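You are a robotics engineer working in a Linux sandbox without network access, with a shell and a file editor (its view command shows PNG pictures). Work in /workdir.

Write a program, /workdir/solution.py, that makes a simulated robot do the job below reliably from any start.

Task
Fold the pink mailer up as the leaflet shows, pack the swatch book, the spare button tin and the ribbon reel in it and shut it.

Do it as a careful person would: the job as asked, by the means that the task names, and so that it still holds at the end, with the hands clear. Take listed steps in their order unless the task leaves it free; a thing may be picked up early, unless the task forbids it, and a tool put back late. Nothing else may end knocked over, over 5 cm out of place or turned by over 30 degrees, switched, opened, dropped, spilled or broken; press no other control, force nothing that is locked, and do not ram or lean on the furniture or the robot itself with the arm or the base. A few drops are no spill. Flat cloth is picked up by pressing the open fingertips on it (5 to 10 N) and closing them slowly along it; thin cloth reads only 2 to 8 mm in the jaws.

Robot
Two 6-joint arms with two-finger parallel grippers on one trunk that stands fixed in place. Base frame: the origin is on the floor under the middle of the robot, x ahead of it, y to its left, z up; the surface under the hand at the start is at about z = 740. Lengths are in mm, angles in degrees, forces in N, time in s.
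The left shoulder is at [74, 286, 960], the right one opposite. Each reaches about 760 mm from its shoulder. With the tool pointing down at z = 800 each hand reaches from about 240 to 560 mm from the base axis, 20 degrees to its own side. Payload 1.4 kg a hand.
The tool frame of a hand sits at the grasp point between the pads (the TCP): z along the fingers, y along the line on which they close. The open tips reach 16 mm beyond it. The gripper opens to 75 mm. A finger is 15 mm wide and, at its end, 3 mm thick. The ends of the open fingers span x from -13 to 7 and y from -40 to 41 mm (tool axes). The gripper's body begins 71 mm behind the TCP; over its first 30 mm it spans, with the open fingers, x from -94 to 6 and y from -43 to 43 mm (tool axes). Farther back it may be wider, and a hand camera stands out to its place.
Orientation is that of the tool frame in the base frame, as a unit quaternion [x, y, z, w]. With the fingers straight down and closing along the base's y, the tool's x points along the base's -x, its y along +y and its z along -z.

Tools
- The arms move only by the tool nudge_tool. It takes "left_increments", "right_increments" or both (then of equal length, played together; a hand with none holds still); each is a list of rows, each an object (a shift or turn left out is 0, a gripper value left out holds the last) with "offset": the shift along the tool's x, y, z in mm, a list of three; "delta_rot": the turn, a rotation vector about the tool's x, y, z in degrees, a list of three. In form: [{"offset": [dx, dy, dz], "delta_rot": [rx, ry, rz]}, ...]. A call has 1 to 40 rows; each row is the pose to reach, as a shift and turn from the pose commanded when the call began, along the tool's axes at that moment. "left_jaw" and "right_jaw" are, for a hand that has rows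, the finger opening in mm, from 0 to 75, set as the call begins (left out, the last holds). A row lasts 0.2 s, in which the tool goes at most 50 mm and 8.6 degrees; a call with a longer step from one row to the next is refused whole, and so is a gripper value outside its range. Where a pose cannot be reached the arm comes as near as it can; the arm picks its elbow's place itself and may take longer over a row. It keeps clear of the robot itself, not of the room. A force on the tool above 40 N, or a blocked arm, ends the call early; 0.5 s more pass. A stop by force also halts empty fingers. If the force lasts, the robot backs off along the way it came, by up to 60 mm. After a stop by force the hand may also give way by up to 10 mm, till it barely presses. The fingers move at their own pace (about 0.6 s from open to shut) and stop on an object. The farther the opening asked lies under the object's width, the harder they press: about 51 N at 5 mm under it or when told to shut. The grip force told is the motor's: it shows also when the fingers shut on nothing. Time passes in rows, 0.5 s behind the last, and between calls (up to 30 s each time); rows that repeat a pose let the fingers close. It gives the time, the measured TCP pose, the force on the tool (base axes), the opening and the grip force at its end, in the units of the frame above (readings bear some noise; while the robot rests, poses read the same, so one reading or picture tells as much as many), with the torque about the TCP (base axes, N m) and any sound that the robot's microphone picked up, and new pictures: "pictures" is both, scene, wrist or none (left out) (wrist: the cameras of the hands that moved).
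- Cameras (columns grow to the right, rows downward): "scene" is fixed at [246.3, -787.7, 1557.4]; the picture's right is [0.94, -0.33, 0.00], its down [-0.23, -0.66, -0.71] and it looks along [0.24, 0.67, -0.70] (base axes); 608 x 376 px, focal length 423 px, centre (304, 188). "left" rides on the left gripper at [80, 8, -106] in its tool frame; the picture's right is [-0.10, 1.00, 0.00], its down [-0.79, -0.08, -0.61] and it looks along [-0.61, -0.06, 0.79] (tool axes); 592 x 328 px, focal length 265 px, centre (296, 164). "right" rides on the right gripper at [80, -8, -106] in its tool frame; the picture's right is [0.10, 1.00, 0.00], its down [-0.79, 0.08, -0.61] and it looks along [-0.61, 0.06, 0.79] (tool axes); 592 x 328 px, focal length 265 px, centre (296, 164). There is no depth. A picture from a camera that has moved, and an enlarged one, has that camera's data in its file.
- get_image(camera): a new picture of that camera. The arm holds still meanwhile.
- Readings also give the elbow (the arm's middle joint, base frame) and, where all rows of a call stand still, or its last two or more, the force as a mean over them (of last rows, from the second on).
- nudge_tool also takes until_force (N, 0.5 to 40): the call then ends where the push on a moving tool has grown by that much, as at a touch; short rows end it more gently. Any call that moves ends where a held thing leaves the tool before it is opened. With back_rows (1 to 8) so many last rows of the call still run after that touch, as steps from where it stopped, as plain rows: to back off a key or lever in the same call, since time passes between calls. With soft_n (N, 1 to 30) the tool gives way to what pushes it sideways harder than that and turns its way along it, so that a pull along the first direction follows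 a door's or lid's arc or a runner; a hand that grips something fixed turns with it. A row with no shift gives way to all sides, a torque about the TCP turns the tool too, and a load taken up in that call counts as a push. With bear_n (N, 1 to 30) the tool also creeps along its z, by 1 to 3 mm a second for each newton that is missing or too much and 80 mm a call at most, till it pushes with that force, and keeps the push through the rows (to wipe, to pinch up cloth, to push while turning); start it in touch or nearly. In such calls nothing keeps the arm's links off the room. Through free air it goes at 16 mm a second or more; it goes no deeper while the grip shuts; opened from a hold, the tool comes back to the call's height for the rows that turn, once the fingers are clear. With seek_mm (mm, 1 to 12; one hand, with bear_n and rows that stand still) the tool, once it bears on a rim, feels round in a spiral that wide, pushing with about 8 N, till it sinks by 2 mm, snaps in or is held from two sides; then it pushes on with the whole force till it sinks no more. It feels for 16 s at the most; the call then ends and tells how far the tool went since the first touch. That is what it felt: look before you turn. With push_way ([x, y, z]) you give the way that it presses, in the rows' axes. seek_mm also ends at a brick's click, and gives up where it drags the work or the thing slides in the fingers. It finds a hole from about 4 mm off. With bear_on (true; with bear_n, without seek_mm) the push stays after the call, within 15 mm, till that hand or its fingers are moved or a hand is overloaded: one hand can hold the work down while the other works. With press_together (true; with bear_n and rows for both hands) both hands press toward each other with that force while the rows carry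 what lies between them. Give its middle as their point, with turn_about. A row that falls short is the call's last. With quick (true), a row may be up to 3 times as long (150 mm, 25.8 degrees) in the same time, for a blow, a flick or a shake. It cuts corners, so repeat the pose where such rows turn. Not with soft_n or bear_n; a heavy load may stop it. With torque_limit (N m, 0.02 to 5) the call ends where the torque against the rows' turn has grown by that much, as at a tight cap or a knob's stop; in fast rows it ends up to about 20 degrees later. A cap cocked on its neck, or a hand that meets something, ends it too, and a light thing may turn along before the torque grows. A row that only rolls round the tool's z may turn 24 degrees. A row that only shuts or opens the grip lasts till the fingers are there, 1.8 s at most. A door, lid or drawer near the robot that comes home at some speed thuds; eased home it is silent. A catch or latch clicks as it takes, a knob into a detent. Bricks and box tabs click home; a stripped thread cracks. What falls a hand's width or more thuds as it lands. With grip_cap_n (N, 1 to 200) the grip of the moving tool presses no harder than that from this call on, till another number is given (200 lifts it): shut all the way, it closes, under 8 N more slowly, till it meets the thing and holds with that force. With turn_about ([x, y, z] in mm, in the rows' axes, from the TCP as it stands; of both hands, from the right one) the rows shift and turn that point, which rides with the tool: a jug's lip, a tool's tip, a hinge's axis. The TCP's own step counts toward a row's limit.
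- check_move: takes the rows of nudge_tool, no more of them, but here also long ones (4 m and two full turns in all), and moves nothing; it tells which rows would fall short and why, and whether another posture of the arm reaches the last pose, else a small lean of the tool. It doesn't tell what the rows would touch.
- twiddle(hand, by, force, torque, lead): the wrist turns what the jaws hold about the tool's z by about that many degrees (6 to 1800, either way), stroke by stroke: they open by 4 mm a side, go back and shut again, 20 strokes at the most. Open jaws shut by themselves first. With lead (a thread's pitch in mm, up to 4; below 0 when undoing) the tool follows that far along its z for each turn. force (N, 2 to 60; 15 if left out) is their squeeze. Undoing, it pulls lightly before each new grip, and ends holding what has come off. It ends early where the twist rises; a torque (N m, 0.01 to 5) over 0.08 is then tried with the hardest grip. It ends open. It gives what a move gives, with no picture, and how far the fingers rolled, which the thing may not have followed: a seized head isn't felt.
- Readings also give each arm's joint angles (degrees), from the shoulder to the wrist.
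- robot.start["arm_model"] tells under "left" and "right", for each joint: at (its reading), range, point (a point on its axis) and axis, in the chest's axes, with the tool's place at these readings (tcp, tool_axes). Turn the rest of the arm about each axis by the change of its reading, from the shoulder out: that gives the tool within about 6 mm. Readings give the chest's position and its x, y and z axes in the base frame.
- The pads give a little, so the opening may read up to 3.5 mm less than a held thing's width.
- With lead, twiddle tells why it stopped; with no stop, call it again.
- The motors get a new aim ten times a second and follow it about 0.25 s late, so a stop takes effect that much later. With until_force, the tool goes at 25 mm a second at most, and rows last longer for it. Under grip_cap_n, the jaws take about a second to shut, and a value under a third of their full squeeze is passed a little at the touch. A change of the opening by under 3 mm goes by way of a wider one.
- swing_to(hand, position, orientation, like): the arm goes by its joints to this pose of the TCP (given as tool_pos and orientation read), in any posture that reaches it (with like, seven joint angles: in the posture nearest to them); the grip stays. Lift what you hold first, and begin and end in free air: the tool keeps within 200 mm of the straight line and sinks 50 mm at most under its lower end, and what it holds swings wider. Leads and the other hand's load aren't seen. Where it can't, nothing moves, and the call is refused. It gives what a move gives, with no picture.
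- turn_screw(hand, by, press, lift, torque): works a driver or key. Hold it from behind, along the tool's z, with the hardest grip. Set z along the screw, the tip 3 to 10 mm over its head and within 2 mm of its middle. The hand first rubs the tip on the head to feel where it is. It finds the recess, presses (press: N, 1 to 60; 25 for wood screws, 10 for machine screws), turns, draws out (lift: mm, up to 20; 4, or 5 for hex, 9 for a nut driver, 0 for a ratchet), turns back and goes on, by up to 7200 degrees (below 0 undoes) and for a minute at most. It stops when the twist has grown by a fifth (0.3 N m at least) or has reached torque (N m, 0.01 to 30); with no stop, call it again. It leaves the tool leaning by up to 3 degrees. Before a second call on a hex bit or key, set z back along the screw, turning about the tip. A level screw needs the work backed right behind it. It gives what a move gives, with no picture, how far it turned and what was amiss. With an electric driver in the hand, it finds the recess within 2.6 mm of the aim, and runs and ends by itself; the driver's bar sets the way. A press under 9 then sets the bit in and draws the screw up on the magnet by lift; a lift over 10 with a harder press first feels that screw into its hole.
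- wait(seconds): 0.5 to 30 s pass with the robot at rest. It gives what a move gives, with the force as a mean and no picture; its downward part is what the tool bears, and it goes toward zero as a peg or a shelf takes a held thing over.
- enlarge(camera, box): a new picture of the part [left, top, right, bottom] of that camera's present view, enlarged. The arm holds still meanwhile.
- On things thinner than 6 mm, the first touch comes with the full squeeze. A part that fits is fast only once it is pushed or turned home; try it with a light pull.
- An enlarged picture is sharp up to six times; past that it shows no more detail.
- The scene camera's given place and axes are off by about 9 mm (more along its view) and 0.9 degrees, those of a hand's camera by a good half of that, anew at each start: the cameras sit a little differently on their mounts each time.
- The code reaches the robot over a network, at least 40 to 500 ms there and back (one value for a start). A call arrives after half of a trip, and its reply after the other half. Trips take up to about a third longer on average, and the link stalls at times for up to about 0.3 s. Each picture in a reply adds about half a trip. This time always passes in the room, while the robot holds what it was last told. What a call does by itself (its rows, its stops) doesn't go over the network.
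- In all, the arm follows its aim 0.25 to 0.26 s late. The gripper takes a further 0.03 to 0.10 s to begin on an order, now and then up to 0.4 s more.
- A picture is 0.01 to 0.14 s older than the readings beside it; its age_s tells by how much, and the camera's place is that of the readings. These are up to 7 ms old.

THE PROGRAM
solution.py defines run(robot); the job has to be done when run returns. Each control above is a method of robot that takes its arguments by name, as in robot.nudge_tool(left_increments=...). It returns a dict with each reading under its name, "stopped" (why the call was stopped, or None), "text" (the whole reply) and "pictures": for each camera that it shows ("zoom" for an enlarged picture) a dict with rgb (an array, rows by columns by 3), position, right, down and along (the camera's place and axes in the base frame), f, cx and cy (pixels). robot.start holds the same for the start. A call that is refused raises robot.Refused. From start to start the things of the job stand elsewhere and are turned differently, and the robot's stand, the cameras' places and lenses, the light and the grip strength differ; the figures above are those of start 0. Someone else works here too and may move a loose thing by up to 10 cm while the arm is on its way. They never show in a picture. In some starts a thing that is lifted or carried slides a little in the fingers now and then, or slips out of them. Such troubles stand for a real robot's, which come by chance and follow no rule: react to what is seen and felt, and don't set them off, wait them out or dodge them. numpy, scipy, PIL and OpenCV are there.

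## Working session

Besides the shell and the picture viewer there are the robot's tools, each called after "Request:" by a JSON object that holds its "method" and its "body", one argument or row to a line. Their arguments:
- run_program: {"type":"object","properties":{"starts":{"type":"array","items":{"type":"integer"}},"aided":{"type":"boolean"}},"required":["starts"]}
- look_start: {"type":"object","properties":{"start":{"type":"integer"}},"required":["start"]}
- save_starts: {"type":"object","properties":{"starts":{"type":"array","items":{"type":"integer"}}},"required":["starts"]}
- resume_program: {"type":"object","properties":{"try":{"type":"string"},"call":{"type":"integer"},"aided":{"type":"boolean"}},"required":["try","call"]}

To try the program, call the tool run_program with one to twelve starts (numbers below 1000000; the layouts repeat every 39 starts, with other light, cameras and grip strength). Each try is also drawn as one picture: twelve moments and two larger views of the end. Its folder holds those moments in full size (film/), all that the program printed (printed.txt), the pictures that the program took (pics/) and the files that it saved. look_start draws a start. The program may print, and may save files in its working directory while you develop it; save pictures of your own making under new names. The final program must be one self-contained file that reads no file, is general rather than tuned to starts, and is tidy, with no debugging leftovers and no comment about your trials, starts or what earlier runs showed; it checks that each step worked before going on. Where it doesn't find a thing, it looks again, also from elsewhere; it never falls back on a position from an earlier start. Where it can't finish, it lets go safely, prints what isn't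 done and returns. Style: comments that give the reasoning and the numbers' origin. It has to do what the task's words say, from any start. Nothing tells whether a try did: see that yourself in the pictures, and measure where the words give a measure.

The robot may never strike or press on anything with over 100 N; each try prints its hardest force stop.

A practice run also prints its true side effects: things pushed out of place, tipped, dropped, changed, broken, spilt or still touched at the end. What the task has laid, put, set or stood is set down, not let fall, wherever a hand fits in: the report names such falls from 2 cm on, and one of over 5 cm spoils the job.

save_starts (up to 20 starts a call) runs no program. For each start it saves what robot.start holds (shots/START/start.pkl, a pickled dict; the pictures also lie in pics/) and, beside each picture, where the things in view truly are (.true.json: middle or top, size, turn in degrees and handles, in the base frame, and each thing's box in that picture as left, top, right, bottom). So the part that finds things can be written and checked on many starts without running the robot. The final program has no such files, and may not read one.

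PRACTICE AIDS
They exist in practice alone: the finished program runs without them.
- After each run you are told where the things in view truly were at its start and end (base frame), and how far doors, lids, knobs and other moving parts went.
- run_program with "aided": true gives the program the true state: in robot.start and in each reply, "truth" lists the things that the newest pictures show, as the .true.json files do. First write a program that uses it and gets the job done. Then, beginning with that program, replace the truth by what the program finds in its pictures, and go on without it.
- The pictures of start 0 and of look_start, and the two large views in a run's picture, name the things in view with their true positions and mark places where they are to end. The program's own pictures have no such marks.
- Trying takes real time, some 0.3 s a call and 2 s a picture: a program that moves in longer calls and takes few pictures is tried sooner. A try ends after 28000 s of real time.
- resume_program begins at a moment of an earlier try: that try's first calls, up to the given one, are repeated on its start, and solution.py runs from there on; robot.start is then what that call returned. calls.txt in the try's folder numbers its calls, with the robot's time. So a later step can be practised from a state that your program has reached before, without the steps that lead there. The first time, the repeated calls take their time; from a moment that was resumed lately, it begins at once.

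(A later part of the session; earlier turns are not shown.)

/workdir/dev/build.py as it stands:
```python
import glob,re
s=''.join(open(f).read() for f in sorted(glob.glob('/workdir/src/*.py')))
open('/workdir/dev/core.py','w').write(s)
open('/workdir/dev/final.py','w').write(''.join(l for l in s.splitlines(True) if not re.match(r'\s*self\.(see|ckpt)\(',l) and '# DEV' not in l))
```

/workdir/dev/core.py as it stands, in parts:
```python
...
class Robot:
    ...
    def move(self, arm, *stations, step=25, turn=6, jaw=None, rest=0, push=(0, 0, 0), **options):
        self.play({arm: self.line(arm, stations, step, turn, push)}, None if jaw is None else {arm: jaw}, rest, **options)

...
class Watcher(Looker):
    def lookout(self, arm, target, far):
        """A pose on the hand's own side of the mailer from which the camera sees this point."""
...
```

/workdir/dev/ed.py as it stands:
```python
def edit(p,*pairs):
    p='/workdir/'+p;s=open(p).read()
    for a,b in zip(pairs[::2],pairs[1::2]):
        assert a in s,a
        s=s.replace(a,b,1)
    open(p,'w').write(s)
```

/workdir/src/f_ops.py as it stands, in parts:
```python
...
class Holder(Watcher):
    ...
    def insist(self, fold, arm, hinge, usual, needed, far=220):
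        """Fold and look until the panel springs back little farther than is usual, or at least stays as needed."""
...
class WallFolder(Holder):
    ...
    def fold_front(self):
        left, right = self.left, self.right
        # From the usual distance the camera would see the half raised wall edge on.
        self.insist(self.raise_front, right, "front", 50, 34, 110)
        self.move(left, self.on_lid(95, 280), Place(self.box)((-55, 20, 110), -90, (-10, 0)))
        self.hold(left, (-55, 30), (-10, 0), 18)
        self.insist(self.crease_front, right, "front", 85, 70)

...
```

```bash
cd /workdir; cat > /tmp/e.py <<'EOF'
import sys; sys.path.insert(0,'dev')
from ed import edit
edit('src/f_ops.py',
"""        self.insist(self.raise_front, right, "front", 50, 34, 110)
""",
"""        self.insist(self.raise_front, right, "front", 50, 34, 110)
        self.move(right, self.lookout(right, self.box[:3, 3], 300))
""")
EOF
python3 /tmp/e.py; python3 dev/build.py; cd dev; OTH=30 F=409,24,-8 python3 t2.py 409 24 -8 540 1 | cut -c1-200; echo; OTH=30 F=409,114,-8 python3 t2.py 409 114 -8 687 | cut -c1-200
```

```text
raise_back:1280 l other 23@[ -24. -119.  193.]
swatch book 8.19454199187739
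take:14 l room 8@[-453.  -49.   74.] wall 13@[-453.  -49.   74.]
take:14 l room 5@[-462.  -58.   28.] q[-28.  25. 121.  40. 109. 108.] wall 10@[-462.  -58.   28.]
carry_in:1895 l wall 24@[-448.  -56.   28.]
carry_in:1901 l wristlink/tuck 11@[-30.   3.  18.]
carry_in:1901 l wristlink/tuck 10@[-30.   3.   6.]
retreat:410 l wristlink/tuck 12@[-30.   3.  24.]
ribbon reel 19.700000000000003
spare button tin 22.900000000000002
slide:1215 r room 8@[ 48. -56.  51.] q[  23.   32.  106.   53.   59. -110.]
press:1164 r room 8@[ 48. -56.  50.] q[  23.   32.  106.   53.   59. -110.]
fold_tuck:1582 l other 25@[-25.  47. 182.]
fold_tuck:1586 l other 25@[-25.  48. 185.]
drop_handle:1198 r room 8@[ 48. -56.  50.] q[  23.   32.  106.   53.   59. -110.]
drop_handle:1201 r room 7@[130. -70. 130.] q[  10.   35.   82.   81.   60. -105.]
press:1164 l room 6@[-40. -35.  73.] q[ 54.  22. 117.  11.  92.   3.]
press_lid:1655 r room 7@[130. -70. 130.] q[  10.   35.   82.   81.   60. -105.]
press_lid:1659 r room 7@[130. -70. 130.] q[  10.   35.   82.   81.   60. -105.]
shut:1670 r room 8@[146. -83. 134.]
```

```bash
cd /workdir; for s in 23 24 31; do echo == $s; grep -E "LOOK|AGAIN|took|CKPT|gauge|misfit" runs/073_start$s/log.txt | sed 's/prior off/po/' | cut -c1-150; done | head -120
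```

```text
== 23
gauge [-5.   3.4] 0.46
misfit 39 0.61
   took [436.4 340.3   4. ] true [437.  342.8   4.5] lean 0
   AGAIN swatch book
   took [374.6 420.7  22. ] true [376.4 422.3  22.5] lean 0
   took [ 294.2 -284.3    0. ] true [ 296.1 -285.4   21.5] lean 0
   took [ 411.5 -280.4    0. ] true [ 411.  -278.5  -49.5] lean 0
CKPT start 134
CKPT A 166
   LOOK left [408.9 110.5  -9.5] po [ 0.7 -3. ] err [ 2.2 -2.5] -0.3 met 643 0.82 {'back': (57, 56)}
   LOOK left [408.9 109.9  -9.7] po [ 2.1 -1.9] err [ 2.1 -1.7] -0.2 met 516 0.91 {'back': (85, 83)}
CKPT back 203
   LOOK right [402.2 103.1  -4.3] po [ 2.2 -4.9] err [ 2.2 -0. ] 0.4 met 303 0.93 {'front': (50, 49)}
   LOOK right [402.1 103.3  -4.3] po [ 2.2 -0.3] err [ 0.9 -0.7] 0.1 met 459 0.64 {'front': (84, 84)}
CKPT front 234
   LOOK right [379.1   4.5 -89.4] po [ 4.5 -1.2] err [ 1.4 -0.3] 0.1 met 542 0.75 {}
CKPT C 250
   LOOK right [379.    4.5 -89.5] po [ 1.4 -0.2] err [1.6 0.9] 0.3 met 615 0.82 {'back ear R': (92, 90)}
   LOOK right [379.    4.5 -89.5] po [1.6 0.9] err [0.2 0.4] 0.3 met 618 0.85 {'front ear R': (90, 88)}
   LOOK left [378.9   4.3 -89.5] po [0.  0.4] err [0.4 0.4] 0.1 met 540 0.70 {}
CKPT swap1 282
   LOOK left [378.9   4.3 -89.5] po [0.4 0.4] err [ 0.2 -1.3] -0.4 met 594 0.80 {'back ear L': (92, 91)}
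   LOOK left [379.5   4.3 -89.9] po [ 0.2 -1.9] err [0.2 0.1] -0.2 met 626 0.84 {'front ear L': (91, 90)}
   LOOK left [377.5   2.5 -90. ] po [-1.6  2.1] err [0.8 0.4] 0.2 met 470 0.85 {'outer L': (20, 19)}
   LOOK left [377.3   2.7 -89.8] po [1.  0.6] err [1.9 1.6] -0.3 met 623 0.77 {'back': (83, 83)}
CKPT drawnL 322
   LOOK left [378.1   3.3 -89.7] po [2.5 0.8] err [ 0.2 -0.3] -0.3 met 600 0.72 {}
   LOOK right [377.3   3.3 -89.7] po [0.2 0.5] err [0.7 0.3] 0.2 met 540 0.64 {}
CKPT swap2 368
   LOOK right [375.3   3.7 -89.8] po [1.1 2.3] err [1.9 0.4] -0.2 met 482 0.80 {'outer R': (21, 19)}
CKPT drawnR 381
   LOOK right [375.1   3.5 -89.8] po [1.7 0.6] err [1.2 1.1] 0.0 met 519 0.57 {}
   LOOK left [376.4   1.9 -89.7] po [-0.4 -0.1] err [-0.3  0.2] -0.1 met 696 0.74 {}
CKPT tray 432
   took [301.2 520.3  45. ] true [298.5 522.7  45.5] lean 20
   took [ 406.6 -434.5    0. ] true [ 402.3 -435.5  -49.5] lean 32
   AGAIN spare button tin
   took [ 369.5 -416.8    0. ] true [ 370.1 -418.8   24.5] lean 16
CKPT packed 493
   LOOK right [376.5   3.7 -89.4] po [1.4 0. ] err [2.  0.1] 0.2 met 493 0.55 {}
   LOOK right [376.5   3.5 -89.5] po [1.8 0.1] err [1.6 0.5] 0.4 met 630 0.64 {'wing R': (90, None)}
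   LOOK left [376.3   3.3 -89.7] po [1.5 0.8] err [-0.4  0.1] 0.0 met 606 0.67 {}
   LOOK left [376.3   3.3 -89.7] po [-0.4  0.1] err [0.2 0.4] -0.1 met 694 0.69 {'wing L': (93, None)}
   LOOK left [353.4 -38.6 -50.5] po [5.3 4.2] err [ 0.7 -0.2] -0.0 met 594 0.68 {}
CKPT wings 538
   LOOK left [354.1 -38.5 -50.5] po [ 0.3 -0.8] err [-0.3  0.5] 0.3 met 423 0.70 {'tuck': (46, None)}
   LOOK left [355.2 -38.3 -50.5] po [-0.8 -0.5] err [-0.9 -0.3] 0.1 met 566 0.68 {}
CKPT flaps 557
   LOOK left [355.  -38.3 -50.5] po [-0.8 -0.1] err [-2.5  0.2] -0.0 met 617 0.68 {'lid': (85, 84)}
   LOOK left [354.2 -37.3 -50.6] po [-1.3  0.2] err [-2.1  0.9] -0.2 met 727 0.69 {'lid': (91, 91)}
CKPT shut 594
== 24
gauge [5.  3.2] 0.29
misfit 40 0.6
   took [336.  355.5 140. ] true [337.9 356.7 -38.7] lean 0
   took [ 344.8 -289.2    0. ] true [ 343.2 -290.3  151.3] lean 0
   took [ 584.3 -183.4    0. ] true [ 579.6 -185.1 -142.7] lean 24
CKPT start 114
CKPT A 168
   LOOK left [410.6 109.4 -10.6] po [ 0.9 -2.1] err [ 2.8 -1.6] 0.5 met 556 0.84 {'back': (59, 59)}
   LOOK left [410.8 108.8 -10.4] po [ 2.5 -1.1] err [ 2.1 -0.1] 0.2 met 387 0.92 {'back': (86, 84)}
CKPT back 205
   LOOK right [401.4 102.4  -4.1] po [ 2.9 -4.3] err [2. 1.] 0.3 met 312 0.81 {'front': (49, 49)}
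   LOOK right [401.4 102.6  -4.1] po [2.  0.9] err [-0.4 -0.5] -0.2 met 407 0.57 {'front': (87, 87)}
CKPT front 236
   LOOK right [377.5   0.4 -89.3] po [0.5 0.5] err [ 1.4 -0.6] 0.4 met 536 0.62 {}
CKPT C 252
   LOOK right [377.3   0.3 -89.5] po [ 1.3 -0.4] err [ 1.3 -0.1] 0.2 met 588 0.70 {'back ear R': (95, 93)}
   LOOK right [377.2   0.  -89.6] po [ 1.1 -0.1] err [ 0.4 -0.5] 0.4 met 622 0.70 {'front ear R': (96, 91)}
   LOOK left [376.9  -0.2 -89.7] po [ 0.2 -0.2] err [-0.9  0.1] -0.0 met 513 0.66 {}
CKPT swap1 284
   LOOK left [377.   -0.1 -89.8] po [-0.9  0. ] err [-2.  -0.9] -0.2 met 561 0.77 {'back ear L': (95, 93)}
   LOOK left [377.   -0.1 -89.8] po [-2.  -0.9] err [-1.8  0.5] -0.0 met 616 0.80 {'front ear L': (96, 92)}
   LOOK left [373.3  -1.1 -89.8] po [-2.8  4.2] err [-0.4  0.6] -0.0 met 464 0.84 {'outer L': (22, None)}
   LOOK left [373.3  -0.9 -90. ] po [-0.2  0.5] err [0.5 1.2] -0.1 met 586 0.75 {'back': (83, 83)}
CKPT drawnL 324
   LOOK left [374.   -0.1 -89.8] po [1.3 0.5] err [-1.5  1. ] 0.1 met 607 0.70 {}
   LOOK right [374.2  -0.2 -89.6] po [-1.6  0.7] err [-0.3 -0.7] 0.3 met 594 0.68 {}
CKPT swap2 369
   LOOK right [370.    1.8 -89.7] po [1.7 3.5] err [ 0.2 -0.8] 0.3 met 518 0.74 {'outer R': (22, None)}
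CKPT drawnR 382
   LOOK right [371.    0.8 -89.7] po [-0.9 -1.8] err [ 0.5 -0.2] 0.3 met 544 0.56 {}
   LOOK left [371.7   0.2 -89.7] po [-0.1 -0.9] err [-2.4  0.5] 0.3 met 650 0.69 {}
CKPT tray 424
   took [306.8 515.  137. ] true [308.1 517.5 -43.7] lean 20
   took [ 318.5 -358.2    0. ] true [ 315.5 -355.5 -157.7] lean 32
   took [ 320.8 -439.3    0. ] true [ 317.9 -442.5  152.3] lean 16
CKPT packed 472
   LOOK right [370.    1.5 -89.5] po [-1.1  2.1] err [-0.1 -0.6] 0.7 met 541 0.56 {}
   LOOK right [370.    1.5 -89.5] po [-0.1 -0.6] err [ 0.9 -0.2] 0.3 met 626 0.64 {'wing R': (98, None)}
   LOOK left [370.    1.6 -89.8] po [ 1.  -0.1] err [-1.9 -0.1] 0.3 met 566 0.62 {}
   LOOK left [370.    1.6 -89.8] po [-1.9 -0.1] err [-2.4  0.2] 0.3 met 632 0.65 {'wing L': (96, None)}
   LOOK left [355.  -39.7 -50.7] po [3.4 3.7] err [-1.4  1.3] 0.4 met 583 0.66 {}
CKPT wings 517
   LOOK left [356.  -39.9 -50.7] po [-2.2  0.6] err [-2.1  2.2] 0.4 met 462 0.76 {'tuck': (48, None)}
   LOOK left [356.2 -40.7 -50.7] po [-2.9  2.5] err [-2.7  1.4] 0.1 met 601 0.69 {}
CKPT flaps 536
   LOOK left [355.9 -40.2 -50.5] po [-2.2  1.4] err [-4.3  1.8] -0.2 met 656 0.71 {'lid': (87, 86)}
   LOOK left [355.9 -40.2 -50.5] po [-4.3  1.8] err [-3.8  2.9] -0.2 met 705 0.67 {'lid': (91, 91)}
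CKPT shut 573
== 31
gauge [ 4.9 -1.1] 0.11
misfit 38 0.69
   took [451.8 524.   44. ] true [ 449.1  526.  -135.9] lean 0
   took [ 432.3 -224.6    0. ] true [ 427.6 -225.   -13.9] lean 0
   took [ 336.  -222.7    0. ] true [ 334.6 -224.2   24.1] lean 0
CKPT start 114
CKPT A 140
   LOOK left [405.7 100.3  -9.6] po [ 0.3 -2.5] err [ 3.5 -0.9] 0.0 met 565 0.84 {'back': (57, 57)}
   LOOK left [406.1  97.7  -9.3] po [2.6 1.6] err [ 3.2 -1.4] -0.3 met 389 0.93 {'back': (86, 84)}
CKPT back 177
   LOOK right [401.6 103.5  -4.6] po [ 2.8 -5.3] err [2.4 0.3] 0.1 met 287 0.82 {'front': (50, 50)}
   LOOK right [401.7 103.5  -4.6] po [2.3 0.2] err [ 1.1 -0.9] 0.2 met 408 0.56 {'front': (86, 84)}
CKPT front 208
   LOOK right [377.7   1.9 -88.9] po [1.9 0.3] err [-1.  1.] -0.3 met 567 0.74 {}
CKPT C 224
   LOOK right [377.7   1.6 -89. ] po [-1.3  1. ] err [-0.7 -0.2] -0.2 met 629 0.82 {'back ear R': (93, 92)}
   LOOK right [377.9   1.8 -89.1] po [-0.4 -0.5] err [-1.6 -0.3] -0.1 met 629 0.84 {'front ear R': (92, 90)}
   LOOK left [377.5   1.5 -89.6] po [-1.9  0.1] err [-1.7 -1.4] -0.1 met 551 0.71 {}
```

Request:
{"method": "run_program", "body": {
  "starts": [66,69,73,76,67,40,44,47,53,56,58,74],
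  "aided": true
}}

```text
start 66: the program ran to its end; ended at 1130 s after 550 calls; force stops 0; side effects: none; picture: runs/074_start66/film.png
truly, at the start (base frame, mm): pink mailer middle [394.0, -29.0, 741.0], turned -65.0 degrees; swatch book middle [390.0, 272.0, 748.0], turned 88.0 degrees; pink mailer inside top [398.0, -27.0, 743.0], turned -65.0 degrees; spare button tin middle [323.0, -272.0, 748.0], turned -15.0 degrees; ribbon reel middle [536.0, -369.0, 748.0], turned -169.0 degrees; pink mailer left outer wall middle [339.0, 89.0, 741.0], turned to -0.0 degrees (shut 90.0, open 0.0); pink mailer left wall top middle [322.0, 125.0, 741.0], turned to 0.0 degrees (shut 90.0, open 0.0); pink mailer left inner wall middle [306.0, 161.0, 741.0], turned to 0.0 degrees (shut 90.0, open 0.0); pink mailer left front ear middle [262.0, 37.0, 741.0], turned to -0.0 degrees (shut 90.0, open 0.0); pink mailer left back ear middle [428.0, 114.0, 741.0], turned to 0.0 degrees (shut 90.0, open 0.0); pink mailer front wall middle [310.0, -68.0, 741.0], turned to 0.0 degrees (shut 90.0, open 0.0); pink mailer back wall middle [478.0, 11.0, 741.0], turned to -0.0 degrees (shut 90.0, open 0.0); pink mailer right front ear middle [360.0, -172.0, 741.0], turned to -0.0 degrees (shut 90.0, open 0.0); pink mailer left lid wing middle [515.0, 148.0, 741.0], turned to 0.0 degrees (shut 90.0, open 0.0); pink mailer lid middle [561.0, 49.0, 741.0], turned to -0.0 degrees (shut 90.0, open 0.0); pink mailer right outer wall middle [449.0, -147.0, 741.0], turned to -0.0 degrees (shut 90.0, open 0.0)
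truly, at the end (base frame, mm): pink mailer middle [362.0, -39.0, 741.0], turned -50.0 degrees; pink mailer right front ear middle [396.0, -128.0, 777.0], turned to 89.5 degrees (shut 90.0, open 0.0); pink mailer right wall top middle [420.0, -108.0, 815.0], turned to 80.8 degrees (shut 90.0, open 0.0); pink mailer right outer wall middle [422.0, -111.0, 778.0], turned to 89.7 degrees (shut 90.0, open 0.0); pink mailer right inner wall middle [418.0, -105.0, 780.0], turned to 98.6 degrees (shut 90.0, open 0.0); pink mailer right lid wing middle [415.0, -100.0, 785.0], turned to 92.5 degrees (shut 90.0, open 0.0); pink mailer front wall middle [319.0, -75.0, 778.0], turned to 89.3 degrees (shut 90.0, open 0.0); pink mailer tuck flap middle [321.0, -73.0, 777.0], turned to 88.3 degrees (shut 90.0, open 0.0); pink mailer lid middle [363.0, -38.0, 812.0], turned to 91.4 degrees (shut 90.0, open 0.0); pink mailer left wall top middle [305.0, 31.0, 815.0], turned to 80.6 degrees (shut 90.0, open 0.0); pink mailer left outer wall middle [303.0, 33.0, 778.0], turned to 89.7 degrees (shut 90.0, open 0.0); pink mailer left inner wall middle [307.0, 28.0, 780.0], turned to 98.7 degrees (shut 90.0, open 0.0); pink mailer left lid wing middle [312.0, 25.0, 785.0], turned to 93.2 degrees (shut 90.0, open 0.0); leaflet middle [759.0, -387.0, 873.0], turned -98.0 degrees; pink mailer back wall middle [405.0, -3.0, 778.0], turned to 91.0 degrees (shut 90.0, open 0.0)
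truly, parts that move: pink mailer left outer wall turns from 90 (shut) to 0 (open) degrees: -0 at the start, -0 to 90.4 on the way, 89.7 at the end; pink mailer left wall top turns from 90 (shut) to 0 (open) degrees: 0 at the start, -0.1 to 98.5 on the way, 80.6 at the end; pink mailer left inner wall turns from 90 (shut) to 0 (open) degrees: 0 at the start, 0 to 110.3 on the way, 98.7 at the end; pink mailer left front ear turns from 90 (shut) to 0 (open) degrees: -0 at the start, -33.2 to 171.4 on the way, 89.5 at the end; pink mailer left back ear turns from 90 (shut) to 0 (open) degrees: 0 at the start, -27.9 to 172 on the way, 89.5 at the end; pink mailer front wall turns from 90 (shut) to 0 (open) degrees: 0 at the start, 0 to 148.7 on the way, 89.3 at the end; pink mailer back wall turns from 90 (shut) to 0 (open) degrees: -0 at the start, -0 to 147.4 on the way, 91 at the end; pink mailer right front ear turns from 90 (shut) to 0 (open) degrees: -0 at the start, -33.2 to 172 on the way, 89.5 at the end
reached shut

start 69: the program ran to its end; ended at 172 s after 87 calls; force stops 0; side effects: none; picture: runs/074_start69/film.png
truly, at the start (base frame, mm): pink mailer middle [460.0, 18.0, 741.0], turned -42.0 degrees; swatch book middle [356.0, 301.0, 748.0], turned -101.0 degrees; pink mailer inside top [463.0, 21.0, 743.0], turned -42.0 degrees; spare button tin middle [385.0, -255.0, 748.0], turned 111.0 degrees; ribbon reel middle [491.0, -324.0, 748.0], turned 40.0 degrees; pink mailer left front ear middle [314.0, 28.0, 741.0], turned to -0.0 degrees (shut 90.0, open 0.0); pink mailer left inner wall middle [306.0, 159.0, 741.0], turned to 0.0 degrees (shut 90.0, open 0.0); pink mailer left wall top middle [335.0, 133.0,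 741.0], turned to 0.0 degrees (shut 90.0, open 0.0); pink mailer right front ear middle [484.0, -127.0, 741.0], turned to -0.0 degrees (shut 90.0, open 0.0); pink mailer left outer wall middle [364.0, 106.0, 741.0], turned to -0.0 degrees (shut 90.0, open 0.0); pink mailer front wall middle [398.0, -50.0, 741.0], turned to 0.0 degrees (shut 90.0, open 0.0); pink mailer left back ear middle [437.0, 164.0, 741.0], turned to 0.0 degrees (shut 90.0, open 0.0); pink mailer right outer wall middle [556.0, -69.0, 741.0], turned to -0.0 degrees (shut 90.0, open 0.0); pink mailer right wall top middle [586.0, -96.0, 741.0], turned to 0.0 degrees (shut 90.0, open 0.0); pink mailer right inner wall middle [615.0, -123.0, 741.0], turned to 0.0 degrees (shut 90.0, open 0.0); pink mailer back wall middle [523.0, 87.0, 741.0], turned to -0.0 degrees (shut 90.0, open 0.0)
truly, at the end (base frame, mm): pink mailer middle [460.0, 18.0, 741.0], turned -42.0 degrees; swatch book middle [356.0, 301.0, 748.0], turned -101.0 degrees; pink mailer inside top [463.0, 21.0, 743.0], turned -42.0 degrees; spare button tin middle [385.0, -255.0, 748.0], turned 111.0 degrees; ribbon reel middle [491.0, -324.0, 748.0], turned 40.0 degrees; pink mailer left inner wall middle [306.0, 159.0, 741.0], turned to 0.0 degrees (shut 90.0, open 0.0); pink mailer left lid wing middle [504.0, 228.0, 741.0], turned to 0.0 degrees (shut 90.0, open 0.0); pink mailer left back ear middle [437.0, 164.0, 741.0], turned to 0.0 degrees (shut 90.0, open 0.0); pink mailer left wall top middle [335.0, 133.0, 741.0], turned to 0.0 degrees (shut 90.0, open 0.0); pink mailer left outer wall middle [364.0, 106.0, 741.0], turned to -0.0 degrees (shut 90.0, open 0.0); pink mailer right front ear middle [484.0, -127.0, 741.0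], turned to -0.0 degrees (shut 90.0, open 0.0); pink mailer front wall middle [398.0, -50.0, 741.0], turned to 0.0 degrees (shut 90.0, open 0.0); pink mailer lid middle [585.0, 155.0, 741.0], turned to -0.0 degrees (shut 90.0, open 0.0)
truly, parts that move: pink mailer left front ear turns from 90 (shut) to 0 (open) degrees: -0 at the start, -0 to -0 on the way, -0 at the end; pink mailer left inner wall turns from 90 (shut) to 0 (open) degrees: 0 at the start, 0 to 0 on the way, 0 at the end; pink mailer left wall top turns from 90 (shut) to 0 (open) degrees: 0 at the start, 0 to 0 on the way, 0 at the end; pink mailer right front ear turns from 90 (shut) to 0 (open) degrees: -0 at the start, -0 to -0 on the way, -0 at the end; pink mailer left outer wall turns from 90 (shut) to 0 (open) degrees: -0 at the start, -0 to -0 on the way, -0 at the end; pink mailer front wall turns from 90 (shut) to 0 (open) degrees: 0 at the start, 0 to 0 on the way, 0 at the end; pink mailer left back ear turns from 90 (shut) to 0 (open) degrees: 0 at the start, 0 to 0 on the way, 0 at the end; pink mailer right outer wall turns from 90 (shut) to 0 (open) degrees: -0 at the start, -0 to -0 on the way, -0 at the end
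TROUBLE the right camera did not see enough of the mailer to learn the arm's errors
reached None

start 73: the program ran to its end; ended at 1215 s after 567 calls; force stops 0; side effects: none; picture: runs/074_start73/film.png
truly, at the start (base frame, mm): pink mailer middle [443.0, 79.0, 741.0], turned -168.0 degrees; swatch book middle [327.0, 409.0, 748.0], turned 166.0 degrees; pink mailer inside top [444.0, 75.0, 743.0], turned -168.0 degrees; spare button tin middle [304.0, -221.0, 748.0], turned 171.0 degrees; ribbon reel middle [383.0, -239.0, 748.0], turned 21.0 degrees; pink mailer right front ear middle [311.0, 145.0, 741.0], turned to -0.0 degrees (shut 90.0, open 0.0); pink mailer right lid wing middle [375.0, -123.0, 741.0], turned to 0.0 degrees (shut 90.0, open 0.0); pink mailer right back ear middle [350.0, -34.0, 741.0], turned to 0.0 degrees (shut 90.0, open 0.0); pink mailer right outer wall middle [316.0, 52.0, 741.0], turned to -0.0 degrees (shut 90.0, open 0.0); pink mailer right wall top middle [277.0, 44.0, 741.0], turned to 0.0 degrees (shut 90.0, open 0.0); pink mailer front wall middle [424.0, 170.0, 741.0], turned to 0.0 degrees (shut 90.0, open 0.0); pink mailer right inner wall middle [239.0, 36.0, 741.0], turned to 0.0 degrees (shut 90.0, open 0.0); pink mailer lid middle [482.0, -101.0, 741.0], turned to -0.0 degrees (shut 90.0, open 0.0); pink mailer back wall middle [463.0, -12.0, 741.0], turned to -0.0 degrees (shut 90.0, open 0.0); pink mailer tuck flap middle [500.0, -187.0, 741.0], turned to -0.0 degrees (shut 90.0, open 0.0); pink mailer left front ear middle [537.0, 193.0, 741.0], turned to -0.0 degrees (shut 90.0, open 0.0)
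truly, at the end (base frame, mm): pink mailer right front ear middle [390.0, -127.0, 777.0], turned to 89.5 degrees (shut 90.0, open 0.0); pink mailer right wall top middle [415.0, -107.0, 815.0], turned to 80.5 degrees (shut 90.0, open 0.0); pink mailer right outer wall middle [417.0, -110.0, 778.0], turned to 89.7 degrees (shut 90.0, open 0.0); pink mailer right inner wall middle [412.0, -104.0, 780.0], turned to 98.9 degrees (shut 90.0, open 0.0); pink mailer front wall middle [314.0, -73.0, 778.0], turned to 89.3 degrees (shut 90.0, open 0.0); pink mailer tuck flap middle [316.0, -71.0, 777.0], turned to 88.3 degrees (shut 90.0, open 0.0); pink mailer lid middle [358.0, -37.0, 812.0], turned to 91.4 degrees (shut 90.0, open 0.0); pink mailer left wall top middle [301.0, 33.0, 815.0], turned to 80.1 degrees (shut 90.0, open 0.0); pink mailer left outer wall middle [299.0, 35.0, 778.0], turned to 89.7 degrees (shut 90.0, open 0.0); pink mailer left inner wall middle [303.0, 30.0, 780.0], turned to 99.2 degrees (shut 90.0, open 0.0); pink mailer left lid wing middle [308.0, 26.0, 785.0], turned to 93.1 degrees (shut 90.0, open 0.0); pink mailer back wall middle [401.0, -2.0, 778.0], turned to 91.0 degrees (shut 90.0, open 0.0)
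truly, parts that move: pink mailer right front ear turns from 90 (shut) to 0 (open) degrees: -0 at the start, -37.8 to 171.7 on the way, 89.5 at the end; pink mailer right lid wing turns from 90 (shut) to 0 (open) degrees: 0 at the start, 0 to 172 on the way, 93.5 at the end; pink mailer right back ear turns from 90 (shut) to 0 (open) degrees: 0 at the start, -28.6 to 172 on the way, 89.5 at the end; pink mailer right outer wall turns from 90 (shut) to 0 (open) degrees: -0 at the start, -0 to 90.4 on the way, 89.7 at the end; pink mailer right wall top turns from 90 (shut) to 0 (open) degrees: 0 at the start, -0.1 to 92.2 on the way, 80.5 at the end; pink mailer front wall turns from 90 (shut) to 0 (open) degrees: 0 at the start, 0 to 149.8 on the way, 89.3 at the end; pink mailer right inner wall turns from 90 (shut) to 0 (open) degrees: 0 at the start, 0 to 109.7 on the way, 98.9 at the end; pink mailer lid turns from 90 (shut) to 0 (open) degrees: -0 at the start, -6 to 91.4 on the way, 91.4 at the end
reached shut

start 76: the program ran to its end; ended at 1116 s after 553 calls; force stops 0; side effects: none; picture: runs/074_start76/film.png
truly, at the start (base frame, mm): pink mailer middle [390.0, -27.0, 741.0], turned -120.0 degrees; swatch book middle [412.0, 349.0, 748.0], turned 24.0 degrees; pink mailer inside top [394.0, -29.0, 743.0], turned -120.0 degrees; spare button tin middle [496.0, -347.0, 748.0], turned -126.0 degrees; ribbon reel middle [340.0, -332.0, 748.0], turned -81.0 degrees; pink mailer right inner wall middle [284.0, -207.0, 741.0], turned to 0.0 degrees (shut 90.0, open 0.0); pink mailer right wall top middle [304.0, -173.0, 741.0], turned to 0.0 degrees (shut 90.0, open 0.0); pink mailer front wall middle [310.0, 20.0, 741.0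], turned to -0.0 degrees (shut 90.0, open 0.0); pink mailer right outer wall middle [324.0, -139.0, 741.0], turned to -0.0 degrees (shut 90.0, open 0.0); pink mailer right back ear middle [411.0, -173.0, 741.0], turned to 0.0 degrees (shut 90.0, open 0.0); pink mailer left front ear middle [369.0, 119.0, 741.0], turned to -0.0 degrees (shut 90.0, open 0.0); pink mailer right front ear middle [253.0, -80.0, 741.0], turned to -0.0 degrees (shut 90.0, open 0.0); pink mailer right lid wing middle [493.0, -214.0, 741.0], turned to 0.0 degrees (shut 90.0, open 0.0); pink mailer left outer wall middle [456.0, 85.0, 741.0], turned to -0.0 degrees (shut 90.0, open 0.0); pink mailer back wall middle [470.0, -74.0, 741.0], turned to -0.0 degrees (shut 90.0, open 0.0); pink mailer left wall top middle [476.0, 120.0, 741.0], turned to 0.0 degrees (shut 90.0, open 0.0)
truly, at the end (base frame, mm): pink mailer right front ear middle [387.0, -125.0, 777.0], turned to 89.5 degrees (shut 90.0, open 0.0); pink mailer right wall top middle [412.0, -105.0, 815.0], turned to 81.5 degrees (shut 90.0, open 0.0); pink mailer right outer wall middle [414.0, -108.0, 778.0], turned to 89.7 degrees (shut 90.0, open 0.0); pink mailer right inner wall middle [410.0, -102.0, 780.0], turned to 97.9 degrees (shut 90.0, open 0.0); pink mailer right lid wing middle [407.0, -97.0, 785.0], turned to 92.5 degrees (shut 90.0, open 0.0); pink mailer front wall middle [311.0, -71.0, 778.0], turned to 89.3 degrees (shut 90.0, open 0.0); pink mailer tuck flap middle [313.0, -69.0, 777.0], turned to 88.3 degrees (shut 90.0, open 0.0); pink mailer lid middle [355.0, -35.0, 812.0], turned to 91.4 degrees (shut 90.0, open 0.0); pink mailer left wall top middle [298.0, 34.0, 815.0], turned to 83.1 degrees (shut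 90.0, open 0.0); pink mailer left outer wall middle [295.0, 37.0, 778.0], turned to 89.7 degrees (shut 90.0, open 0.0); pink mailer left inner wall middle [300.0, 32.0, 779.0], turned to 96.3 degrees (shut 90.0, open 0.0); pink mailer left lid wing middle [305.0, 28.0, 785.0], turned to 92.7 degrees (shut 90.0, open 0.0); pink mailer back wall middle [398.0, 0.0, 778.0], turned to 91.0 degrees (shut 90.0, open 0.0)
truly, parts that move: pink mailer right inner wall turns from 90 (shut) to 0 (open) degrees: 0 at the start, 0 to 112.3 on the way, 97.9 at the end; pink mailer right wall top turns from 90 (shut) to 0 (open) degrees: 0 at the start, -0.1 to 94.3 on the way, 81.5 at the end; pink mailer front wall turns from 90 (shut) to 0 (open) degrees: -0 at the start, -0 to 149.6 on the way, 89.3 at the end; pink mailer right outer wall turns from 90 (shut) to 0 (open) degrees: -0 at the start, -0 to 90.3 on the way, 89.7 at the end; pink mailer right back ear turns from 90 (shut) to 0 (open) degrees: 0 at the start, -28.7 to 172 on the way, 89.5 at the end; pink mailer left front ear turns from 90 (shut) to 0 (open) degrees: -0 at the start, -37 to 172 on the way, 89.5 at the end; pink mailer right front ear turns from 90 (shut) to 0 (open) degrees: -0 at the start, -37 to 170.5 on the way, 89.5 at the end; pink mailer right lid wing turns from 90 (shut) to 0 (open) degrees: 0 at the start, 0 to 172 on the way, 92.5 at the end
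reached shut

start 67: the program ran to its end; ended at 1329 s after 547 calls; force stops 0; side effects: none; picture: runs/074_start67/film.png
truly, at the start (base frame, mm): pink mailer middle [415.0, -72.0, 741.0], turned -78.0 degrees; swatch book middle [305.0, 291.0, 748.0], turned -41.0 degrees; pink mailer inside top [419.0, -71.0, 743.0], turned -78.0 degrees; spare button tin middle [347.0, -296.0, 748.0], turned 13.0 degrees; ribbon reel middle [547.0, -382.0, 748.0], turned 130.0 degrees; pink mailer left front ear middle [302.0, 22.0, 741.0], turned to -0.0 degrees (shut 90.0, open 0.0); pink mailer left outer wall middle [389.0, 55.0, 741.0], turned to -0.0 degrees (shut 90.0, open 0.0); pink mailer right front ear middle [350.0, -203.0, 741.0], turned to -0.0 degrees (shut 90.0, open 0.0); pink mailer left wall top middle [380.0, 94.0, 741.0], turned to 0.0 degrees (shut 90.0, open 0.0); pink mailer front wall middle [325.0, -91.0, 741.0], turned to 0.0 degrees (shut 90.0, open 0.0); pink mailer left inner wall middle [372.0, 133.0, 741.0], turned to 0.0 degrees (shut 90.0, open 0.0); pink mailer right wall top middle [451.0, -238.0, 741.0], turned to 0.0 degrees (shut 90.0, open 0.0); pink mailer right outer wall middle [442.0, -199.0, 741.0], turned to -0.0 degrees (shut 90.0, open 0.0); pink mailer right inner wall middle [459.0, -276.0, 741.0], turned to 0.0 degrees (shut 90.0, open 0.0); pink mailer left back ear middle [481.0, 60.0, 741.0], turned to 0.0 degrees (shut 90.0, open 0.0); pink mailer back wall middle [507.0, -53.0, 741.0], turned to -0.0 degrees (shut 90.0, open 0.0)
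truly, at the end (base frame, mm): pink mailer middle [359.0, -42.0, 741.0], turned -51.0 degrees; pink mailer right front ear middle [392.0, -131.0, 777.0], turned to 89.6 degrees (shut 90.0, open 0.0); pink mailer right wall top middle [416.0, -111.0, 815.0], turned to 80.5 degrees (shut 90.0, open 0.0); pink mailer right outer wall middle [419.0, -114.0, 778.0], turned to 89.7 degrees (shut 90.0, open 0.0); pink mailer right inner wall middle [414.0, -108.0, 780.0], turned to 98.8 degrees (shut 90.0, open 0.0); pink mailer right lid wing middle [411.0, -102.0, 785.0], turned to 94.8 degrees (shut 90.0, open 0.0); pink mailer front wall middle [315.0, -78.0, 778.0], turned to 89.3 degrees (shut 90.0, open 0.0); pink mailer tuck flap middle [318.0, -76.0, 777.0], turned to 88.3 degrees (shut 90.0, open 0.0); pink mailer lid middle [359.0, -41.0, 812.0], turned to 91.4 degrees (shut 90.0, open 0.0); pink mailer left wall top middle [302.0, 28.0, 815.0], turned to 80.2 degrees (shut 90.0, open 0.0); leaflet middle [712.0, -440.0, 873.0], turned -88.0 degrees; pink mailer left outer wall middle [300.0, 31.0, 778.0], turned to 89.7 degrees (shut 90.0, open 0.0); pink mailer left inner wall middle [304.0, 25.0, 780.0], turned to 99.2 degrees (shut 90.0, open 0.0); pink mailer left lid wing middle [310.0, 21.0, 785.0], turned to 94.9 degrees (shut 90.0, open 0.0); pink mailer back wall middle [402.0, -6.0, 778.0], turned to 91.0 degrees (shut 90.0, open 0.0)
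truly, parts that move: pink mailer left front ear turns from 90 (shut) to 0 (open) degrees: -0 at the start, -33.4 to 172 on the way, 89.5 at the end; pink mailer left outer wall turns from 90 (shut) to 0 (open) degrees: -0 at the start, -0 to 90.4 on the way, 89.7 at the end; pink mailer right front ear turns from 90 (shut) to 0 (open) degrees: -0 at the start, -33.4 to 172 on the way, 89.6 at the end; pink mailer left wall top turns from 90 (shut) to 0 (open) degrees: 0 at the start, 0 to 93.1 on the way, 80.2 at the end; pink mailer front wall turns from 90 (shut) to 0 (open) degrees: 0 at the start, 0 to 148.8 on the way, 89.3 at the end; pink mailer left inner wall turns from 90 (shut) to 0 (open) degrees: 0 at the start, 0 to 111.2 on the way, 99.2 at the end; pink mailer right wall top turns from 90 (shut) to 0 (open) degrees: 0 at the start, -0.1 to 92.9 on the way, 80.5 at the end; pink mailer right outer wall turns from 90 (shut) to 0 (open) degrees: -0 at the start, -0 to 90.4 on the way, 89.7 at the end
reached shut

start 40: the program ran to its end; ended at 1092 s after 573 calls; force stops 0; side effects: none; picture: runs/074_start40/film.png
truly, at the start (base frame, mm): pink mailer middle [345.0, -17.0, 741.0], turned -91.0 degrees; swatch book middle [463.0, 406.0, 748.0], turned 6.0 degrees; pink mailer inside top [349.0, -17.0, 743.0], turned -91.0 degrees; spare button tin middle [465.0, -368.0, 748.0], turned -126.0 degrees; ribbon reel middle [474.0, -256.0, 748.0], turned 5.0 degrees; pink mailer left outer wall middle [348.0, 113.0, 741.0], turned to -0.0 degrees (shut 90.0, open 0.0); pink mailer left wall top middle [349.0, 153.0, 741.0], turned to 0.0 degrees (shut 90.0, open 0.0); pink mailer left front ear middle [256.0, 100.0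, 741.0], turned to -0.0 degrees (shut 90.0, open 0.0); pink mailer left inner wall middle [350.0, 192.0, 741.0], turned to 0.0 degrees (shut 90.0, open 0.0); pink mailer right front ear middle [251.0, -130.0, 741.0], turned to -0.0 degrees (shut 90.0, open 0.0); pink mailer right outer wall middle [342.0, -147.0, 741.0], turned to -0.0 degrees (shut 90.0, open 0.0); pink mailer right wall top middle [341.0, -187.0, 741.0], turned to 0.0 degrees (shut 90.0, open 0.0); pink mailer left back ear middle [440.0, 96.0, 741.0], turned to 0.0 degrees (shut 90.0, open 0.0); pink mailer right inner wall middle [340.0, -226.0, 741.0], turned to 0.0 degrees (shut 90.0, open 0.0); pink mailer front wall middle [252.0, -15.0, 741.0], turned to -0.0 degrees (shut 90.0, open 0.0); pink mailer right back ear middle [434.0, -134.0, 741.0], turned to 0.0 degrees (shut 90.0, open 0.0)
truly, at the end (base frame, mm): pink mailer middle [346.0, -33.0, 741.0], turned -51.0 degrees; pink mailer right front ear middle [379.0, -123.0, 777.0], turned to 89.5 degrees (shut 90.0, open 0.0); pink mailer right wall top middle [403.0, -103.0, 815.0], turned to 82.6 degrees (shut 90.0, open 0.0); pink mailer right outer wall middle [405.0, -106.0, 778.0], turned to 89.7 degrees (shut 90.0, open 0.0); pink mailer right inner wall middle [401.0, -100.0, 779.0], turned to 96.7 degrees (shut 90.0, open 0.0); pink mailer right lid wing middle [399.0, -95.0, 785.0], turned to 91.7 degrees (shut 90.0, open 0.0); pink mailer front wall middle [302.0, -69.0, 778.0], turned to 89.3 degrees (shut 90.0, open 0.0); pink mailer tuck flap middle [305.0, -68.0, 777.0], turned to 88.3 degrees (shut 90.0, open 0.0); pink mailer lid middle [346.0, -33.0, 812.0], turned to 91.4 degrees (shut 90.0, open 0.0); leaflet middle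 [695.0, -324.0, 873.0], turned -96.0 degrees; pink mailer left wall top middle [289.0, 36.0, 815.0], turned to 82.0 degrees (shut 90.0, open 0.0); pink mailer left outer wall middle [287.0, 39.0, 778.0], turned to 89.7 degrees (shut 90.0, open 0.0); pink mailer left lid wing middle [296.0, 31.0, 785.0], turned to 91.4 degrees (shut 90.0, open 0.0); pink mailer left inner wall middle [292.0, 33.0, 780.0], turned to 97.4 degrees (shut 90.0, open 0.0); pink mailer back wall middle [389.0, 2.0, 778.0], turned to 91.0 degrees (shut 90.0, open 0.0)
truly, parts that move: pink mailer left outer wall turns from 90 (shut) to 0 (open) degrees: -0 at the start, -0.1 to 90.3 on the way, 89.7 at the end; pink mailer left wall top turns from 90 (shut) to 0 (open) degrees: 0 at the start, -0.1 to 98.4 on the way, 82 at the end; pink mailer left front ear turns from 90 (shut) to 0 (open) degrees: -0 at the start, -41.4 to 172 on the way, 89.5 at the end; pink mailer left inner wall turns from 90 (shut) to 0 (open) degrees: 0 at the start, 0 to 106 on the way, 97.4 at the end; pink mailer right front ear turns from 90 (shut) to 0 (open) degrees: -0 at the start, -41.4 to 172 on the way, 89.5 at the end; pink mailer right outer wall turns from 90 (shut) to 0 (open) degrees: -0 at the start, -0 to 90.3 on the way, 89.7 at the end; pink mailer right wall top turns from 90 (shut) to 0 (open) degrees: 0 at the start, -0.1 to 98.5 on the way, 82.6 at the end; pink mailer left back ear turns from 90 (shut) to 0 (open) degrees: 0 at the start, -29 to 172 on the way, 89.5 at the end
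reached shut

start 44: the program ran to its end; ended at 229 s after 111 calls; force stops 0; side effects: none; picture: runs/074_start44/film.png
truly, at the start (base frame, mm): pink mailer middle [462.0, 91.0, 741.0], turned -11.0 degrees; swatch book middle [350.0, 376.0, 748.0], turned 20.0 degrees; pink mailer inside top [463.0, 95.0, 743.0], turned -11.0 degrees; spare button tin middle [583.0, -149.0, 748.0], turned 105.0 degrees; ribbon reel middle [510.0, -219.0, 748.0], turned 72.0 degrees; pink mailer left back ear middle [366.0, 203.0, 741.0], turned to 0.0 degrees (shut 90.0, open 0.0); pink mailer left outer wall middle [334.0, 116.0, 741.0], turned to -0.0 degrees (shut 90.0, open 0.0); pink mailer left lid wing middle [390.0, 293.0, 741.0], turned to 0.0 degrees (shut 90.0, open 0.0); pink mailer back wall middle [480.0, 183.0, 741.0], turned to -0.0 degrees (shut 90.0, open 0.0); pink mailer left wall top middle [295.0, 124.0, 741.0], turned to 0.0 degrees (shut 90.0, open 0.0); pink mailer left inner wall middle [257.0, 131.0, 741.0], turned to 0.0 degrees (shut 90.0, open 0.0); pink mailer lid middle [497.0, 272.0, 741.0], turned to -0.0 degrees (shut 90.0, open 0.0); pink mailer left front ear middle [331.0, 23.0, 741.0], turned to -0.0 degrees (shut 90.0, open 0.0); pink mailer front wall middle [444.0, 0.0, 741.0], turned to 0.0 degrees (shut 90.0, open 0.0); pink mailer tuck flap middle [514.0, 358.0, 741.0], turned to -0.0 degrees (shut 90.0, open 0.0); pink mailer right back ear middle [592.0, 159.0, 741.0], turned to 0.0 degrees (shut 90.0, open 0.0)
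truly, at the end (base frame, mm): pink mailer middle [462.0, 91.0, 741.0], turned -11.0 degrees; swatch book middle [350.0, 376.0, 748.0], turned 20.0 degrees; pink mailer inside top [463.0, 95.0, 743.0], turned -11.0 degrees; spare button tin middle [583.0, -149.0, 748.0], turned 105.0 degrees; ribbon reel middle [510.0, -219.0, 748.0], turned 72.0 degrees; pink mailer left lid wing middle [390.0, 293.0, 741.0], turned to 0.0 degrees (shut 90.0, open 0.0); pink mailer tuck flap middle [514.0, 358.0, 741.0], turned to -0.0 degrees (shut 90.0, open 0.0); pink mailer left back ear middle [366.0, 203.0, 741.0], turned to 0.0 degrees (shut 90.0, open 0.0); pink mailer lid middle [497.0, 272.0, 741.0], turned to -0.0 degrees (shut 90.0, open 0.0); pink mailer back wall middle [480.0, 183.0, 741.0], turned to -0.0 degrees (shut 90.0, open 0.0); pink mailer left wall top middle [295.0, 124.0, 741.0], turned to 0.0 degrees (shut 90.0, open 0.0); pink mailer left inner wall middle [257.0, 131.0, 741.0], turned to 0.0 degrees (shut 90.0, open 0.0); pink mailer left outer wall middle [334.0, 116.0, 741.0], turned to -0.0 degrees (shut 90.0, open 0.0); pink mailer right lid wing middle [604.0, 251.0, 741.0], turned to 0.0 degrees (shut 90.0, open 0.0); pink mailer right back ear middle [592.0, 159.0, 741.0], turned to 0.0 degrees (shut 90.0, open 0.0); pink mailer left front ear middle [331.0, 23.0, 741.0], turned to -0.0 degrees (shut 90.0, open 0.0)
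truly, parts that move: pink mailer left back ear turns from 90 (shut) to 0 (open) degrees: 0 at the start, 0 to 0 on the way, 0 at the end; pink mailer left outer wall turns from 90 (shut) to 0 (open) degrees: -0 at the start, -0 to -0 on the way, -0 at the end; pink mailer left lid wing turns from 90 (shut) to 0 (open) degrees: 0 at the start, 0 to 0 on the way, 0 at the end; pink mailer back wall turns from 90 (shut) to 0 (open) degrees: -0 at the start, -0 to -0 on the way, -0 at the end; pink mailer left wall top turns from 90 (shut) to 0 (open) degrees: 0 at the start, 0 to 0 on the way, 0 at the end; pink mailer left inner wall turns from 90 (shut) to 0 (open) degrees: 0 at the start, 0 to 0 on the way, 0 at the end; pink mailer lid turns from 90 (shut) to 0 (open) degrees: -0 at the start, -0 to -0 on the way, -0 at the end; pink mailer left front ear turns from 90 (shut) to 0 (open) degrees: -0 at the start, -0 to -0 on the way, -0 at the end
TROUBLE the swatch book was not found
reached None

start 47: the program ran to its end; ended at 1161 s after 529 calls; force stops 0; side effects: none; picture: runs/074_start47/film.png
truly, at the start (base frame, mm): pink mailer middle [455.0, 207.0, 741.0], turned -9.0 degrees; swatch book middle [315.0, 510.0, 748.0], turned 5.0 degrees; pink mailer inside top [455.0, 211.0, 743.0], turned -9.0 degrees; spare button tin middle [479.0, -171.0, 748.0], turned 6.0 degrees; ribbon reel middle [503.0, -343.0, 748.0], turned -170.0 degrees; pink mailer left outer wall middle [326.0, 228.0, 741.0], turned to -0.0 degrees (shut 90.0, open 0.0); pink mailer left wall top middle [287.0, 234.0, 741.0], turned to 0.0 degrees (shut 90.0, open 0.0); pink mailer left front ear middle [326.0, 135.0, 741.0], turned to -0.0 degrees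 (shut 90.0, open 0.0); pink mailer left inner wall middle [248.0, 241.0, 741.0], turned to 0.0 degrees (shut 90.0, open 0.0); pink mailer left back ear middle [356.0, 316.0, 741.0], turned to 0.0 degrees (shut 90.0, open 0.0); pink mailer front wall middle [439.0, 115.0, 741.0], turned to 0.0 degrees (shut 90.0, open 0.0); pink mailer back wall middle [470.0, 299.0, 741.0], turned to -0.0 degrees (shut 90.0, open 0.0); pink mailer left lid wing middle [377.0, 406.0, 741.0], turned to 0.0 degrees (shut 90.0, open 0.0); pink mailer lid middle [485.0, 389.0, 741.0], turned to -0.0 degrees (shut 90.0, open 0.0); pink mailer right front ear middle [553.0, 98.0, 741.0], turned to -0.0 degrees (shut 90.0, open 0.0); pink mailer right outer wall middle [583.0, 186.0, 741.0], turned to -0.0 degrees (shut 90.0, open 0.0)
truly, at the end (base frame, mm): pink mailer right front ear middle [391.0, -130.0, 777.0], turned to 89.5 degrees (shut 90.0, open 0.0); pink mailer right wall top middle [416.0, -110.0, 815.0], turned to 80.2 degrees (shut 90.0, open 0.0); pink mailer right outer wall middle [418.0, -113.0, 778.0], turned to 89.7 degrees (shut 90.0, open 0.0); pink mailer right inner wall middle [414.0, -107.0, 780.0], turned to 99.2 degrees (shut 90.0, open 0.0); pink mailer right lid wing middle [411.0, -101.0, 785.0], turned to 93.3 degrees (shut 90.0, open 0.0); pink mailer front wall middle [315.0, -76.0, 778.0], turned to 89.3 degrees (shut 90.0, open 0.0); pink mailer tuck flap middle [317.0, -74.0, 777.0], turned to 88.3 degrees (shut 90.0, open 0.0); pink mailer lid middle [359.0, -40.0, 812.0], turned to 91.4 degrees (shut 90.0, open 0.0); pink mailer left wall top middle [302.0, 30.0, 815.0], turned to 80.6 degrees (shut 90.0, open 0.0); pink mailer left outer wall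 middle [300.0, 32.0, 778.0], turned to 89.7 degrees (shut 90.0, open 0.0); pink mailer left inner wall middle [305.0, 27.0, 780.0], turned to 98.8 degrees (shut 90.0, open 0.0); pink mailer left lid wing middle [310.0, 23.0, 785.0], turned to 94.0 degrees (shut 90.0, open 0.0); pink mailer back wall middle [403.0, -5.0, 778.0], turned to 91.0 degrees (shut 90.0, open 0.0); leaflet middle [717.0, -207.0, 873.0], turned -78.0 degrees
truly, parts that move: pink mailer left outer wall turns from 90 (shut) to 0 (open) degrees: -0 at the start, -0.1 to 90.4 on the way, 89.7 at the end; pink mailer left wall top turns from 90 (shut) to 0 (open) degrees: 0 at the start, 0 to 95.1 on the way, 80.6 at the end; pink mailer left front ear turns from 90 (shut) to 0 (open) degrees: -0 at the start, -32.7 to 168.8 on the way, 89.5 at the end; pink mailer left inner wall turns from 90 (shut) to 0 (open) degrees: 0 at the start, -0.1 to 109.7 on the way, 98.8 at the end; pink mailer left back ear turns from 90 (shut) to 0 (open) degrees: 0 at the start, -29.6 to 172 on the way, 89.5 at the end; pink mailer front wall turns from 90 (shut) to 0 (open) degrees: 0 at the start, 0 to 148.6 on the way, 89.3 at the end; pink mailer back wall turns from 90 (shut) to 0 (open) degrees: -0 at the start, -0 to 147.8 on the way, 91 at the end; pink mailer left lid wing turns from 90 (shut) to 0 (open) degrees: 0 at the start, 0 to 172 on the way, 94 at the end
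reached shut

start 53: the program ran to its end; ended at 1254 s after 549 calls; force stops 0; side effects: none; picture: runs/074_start53/film.png
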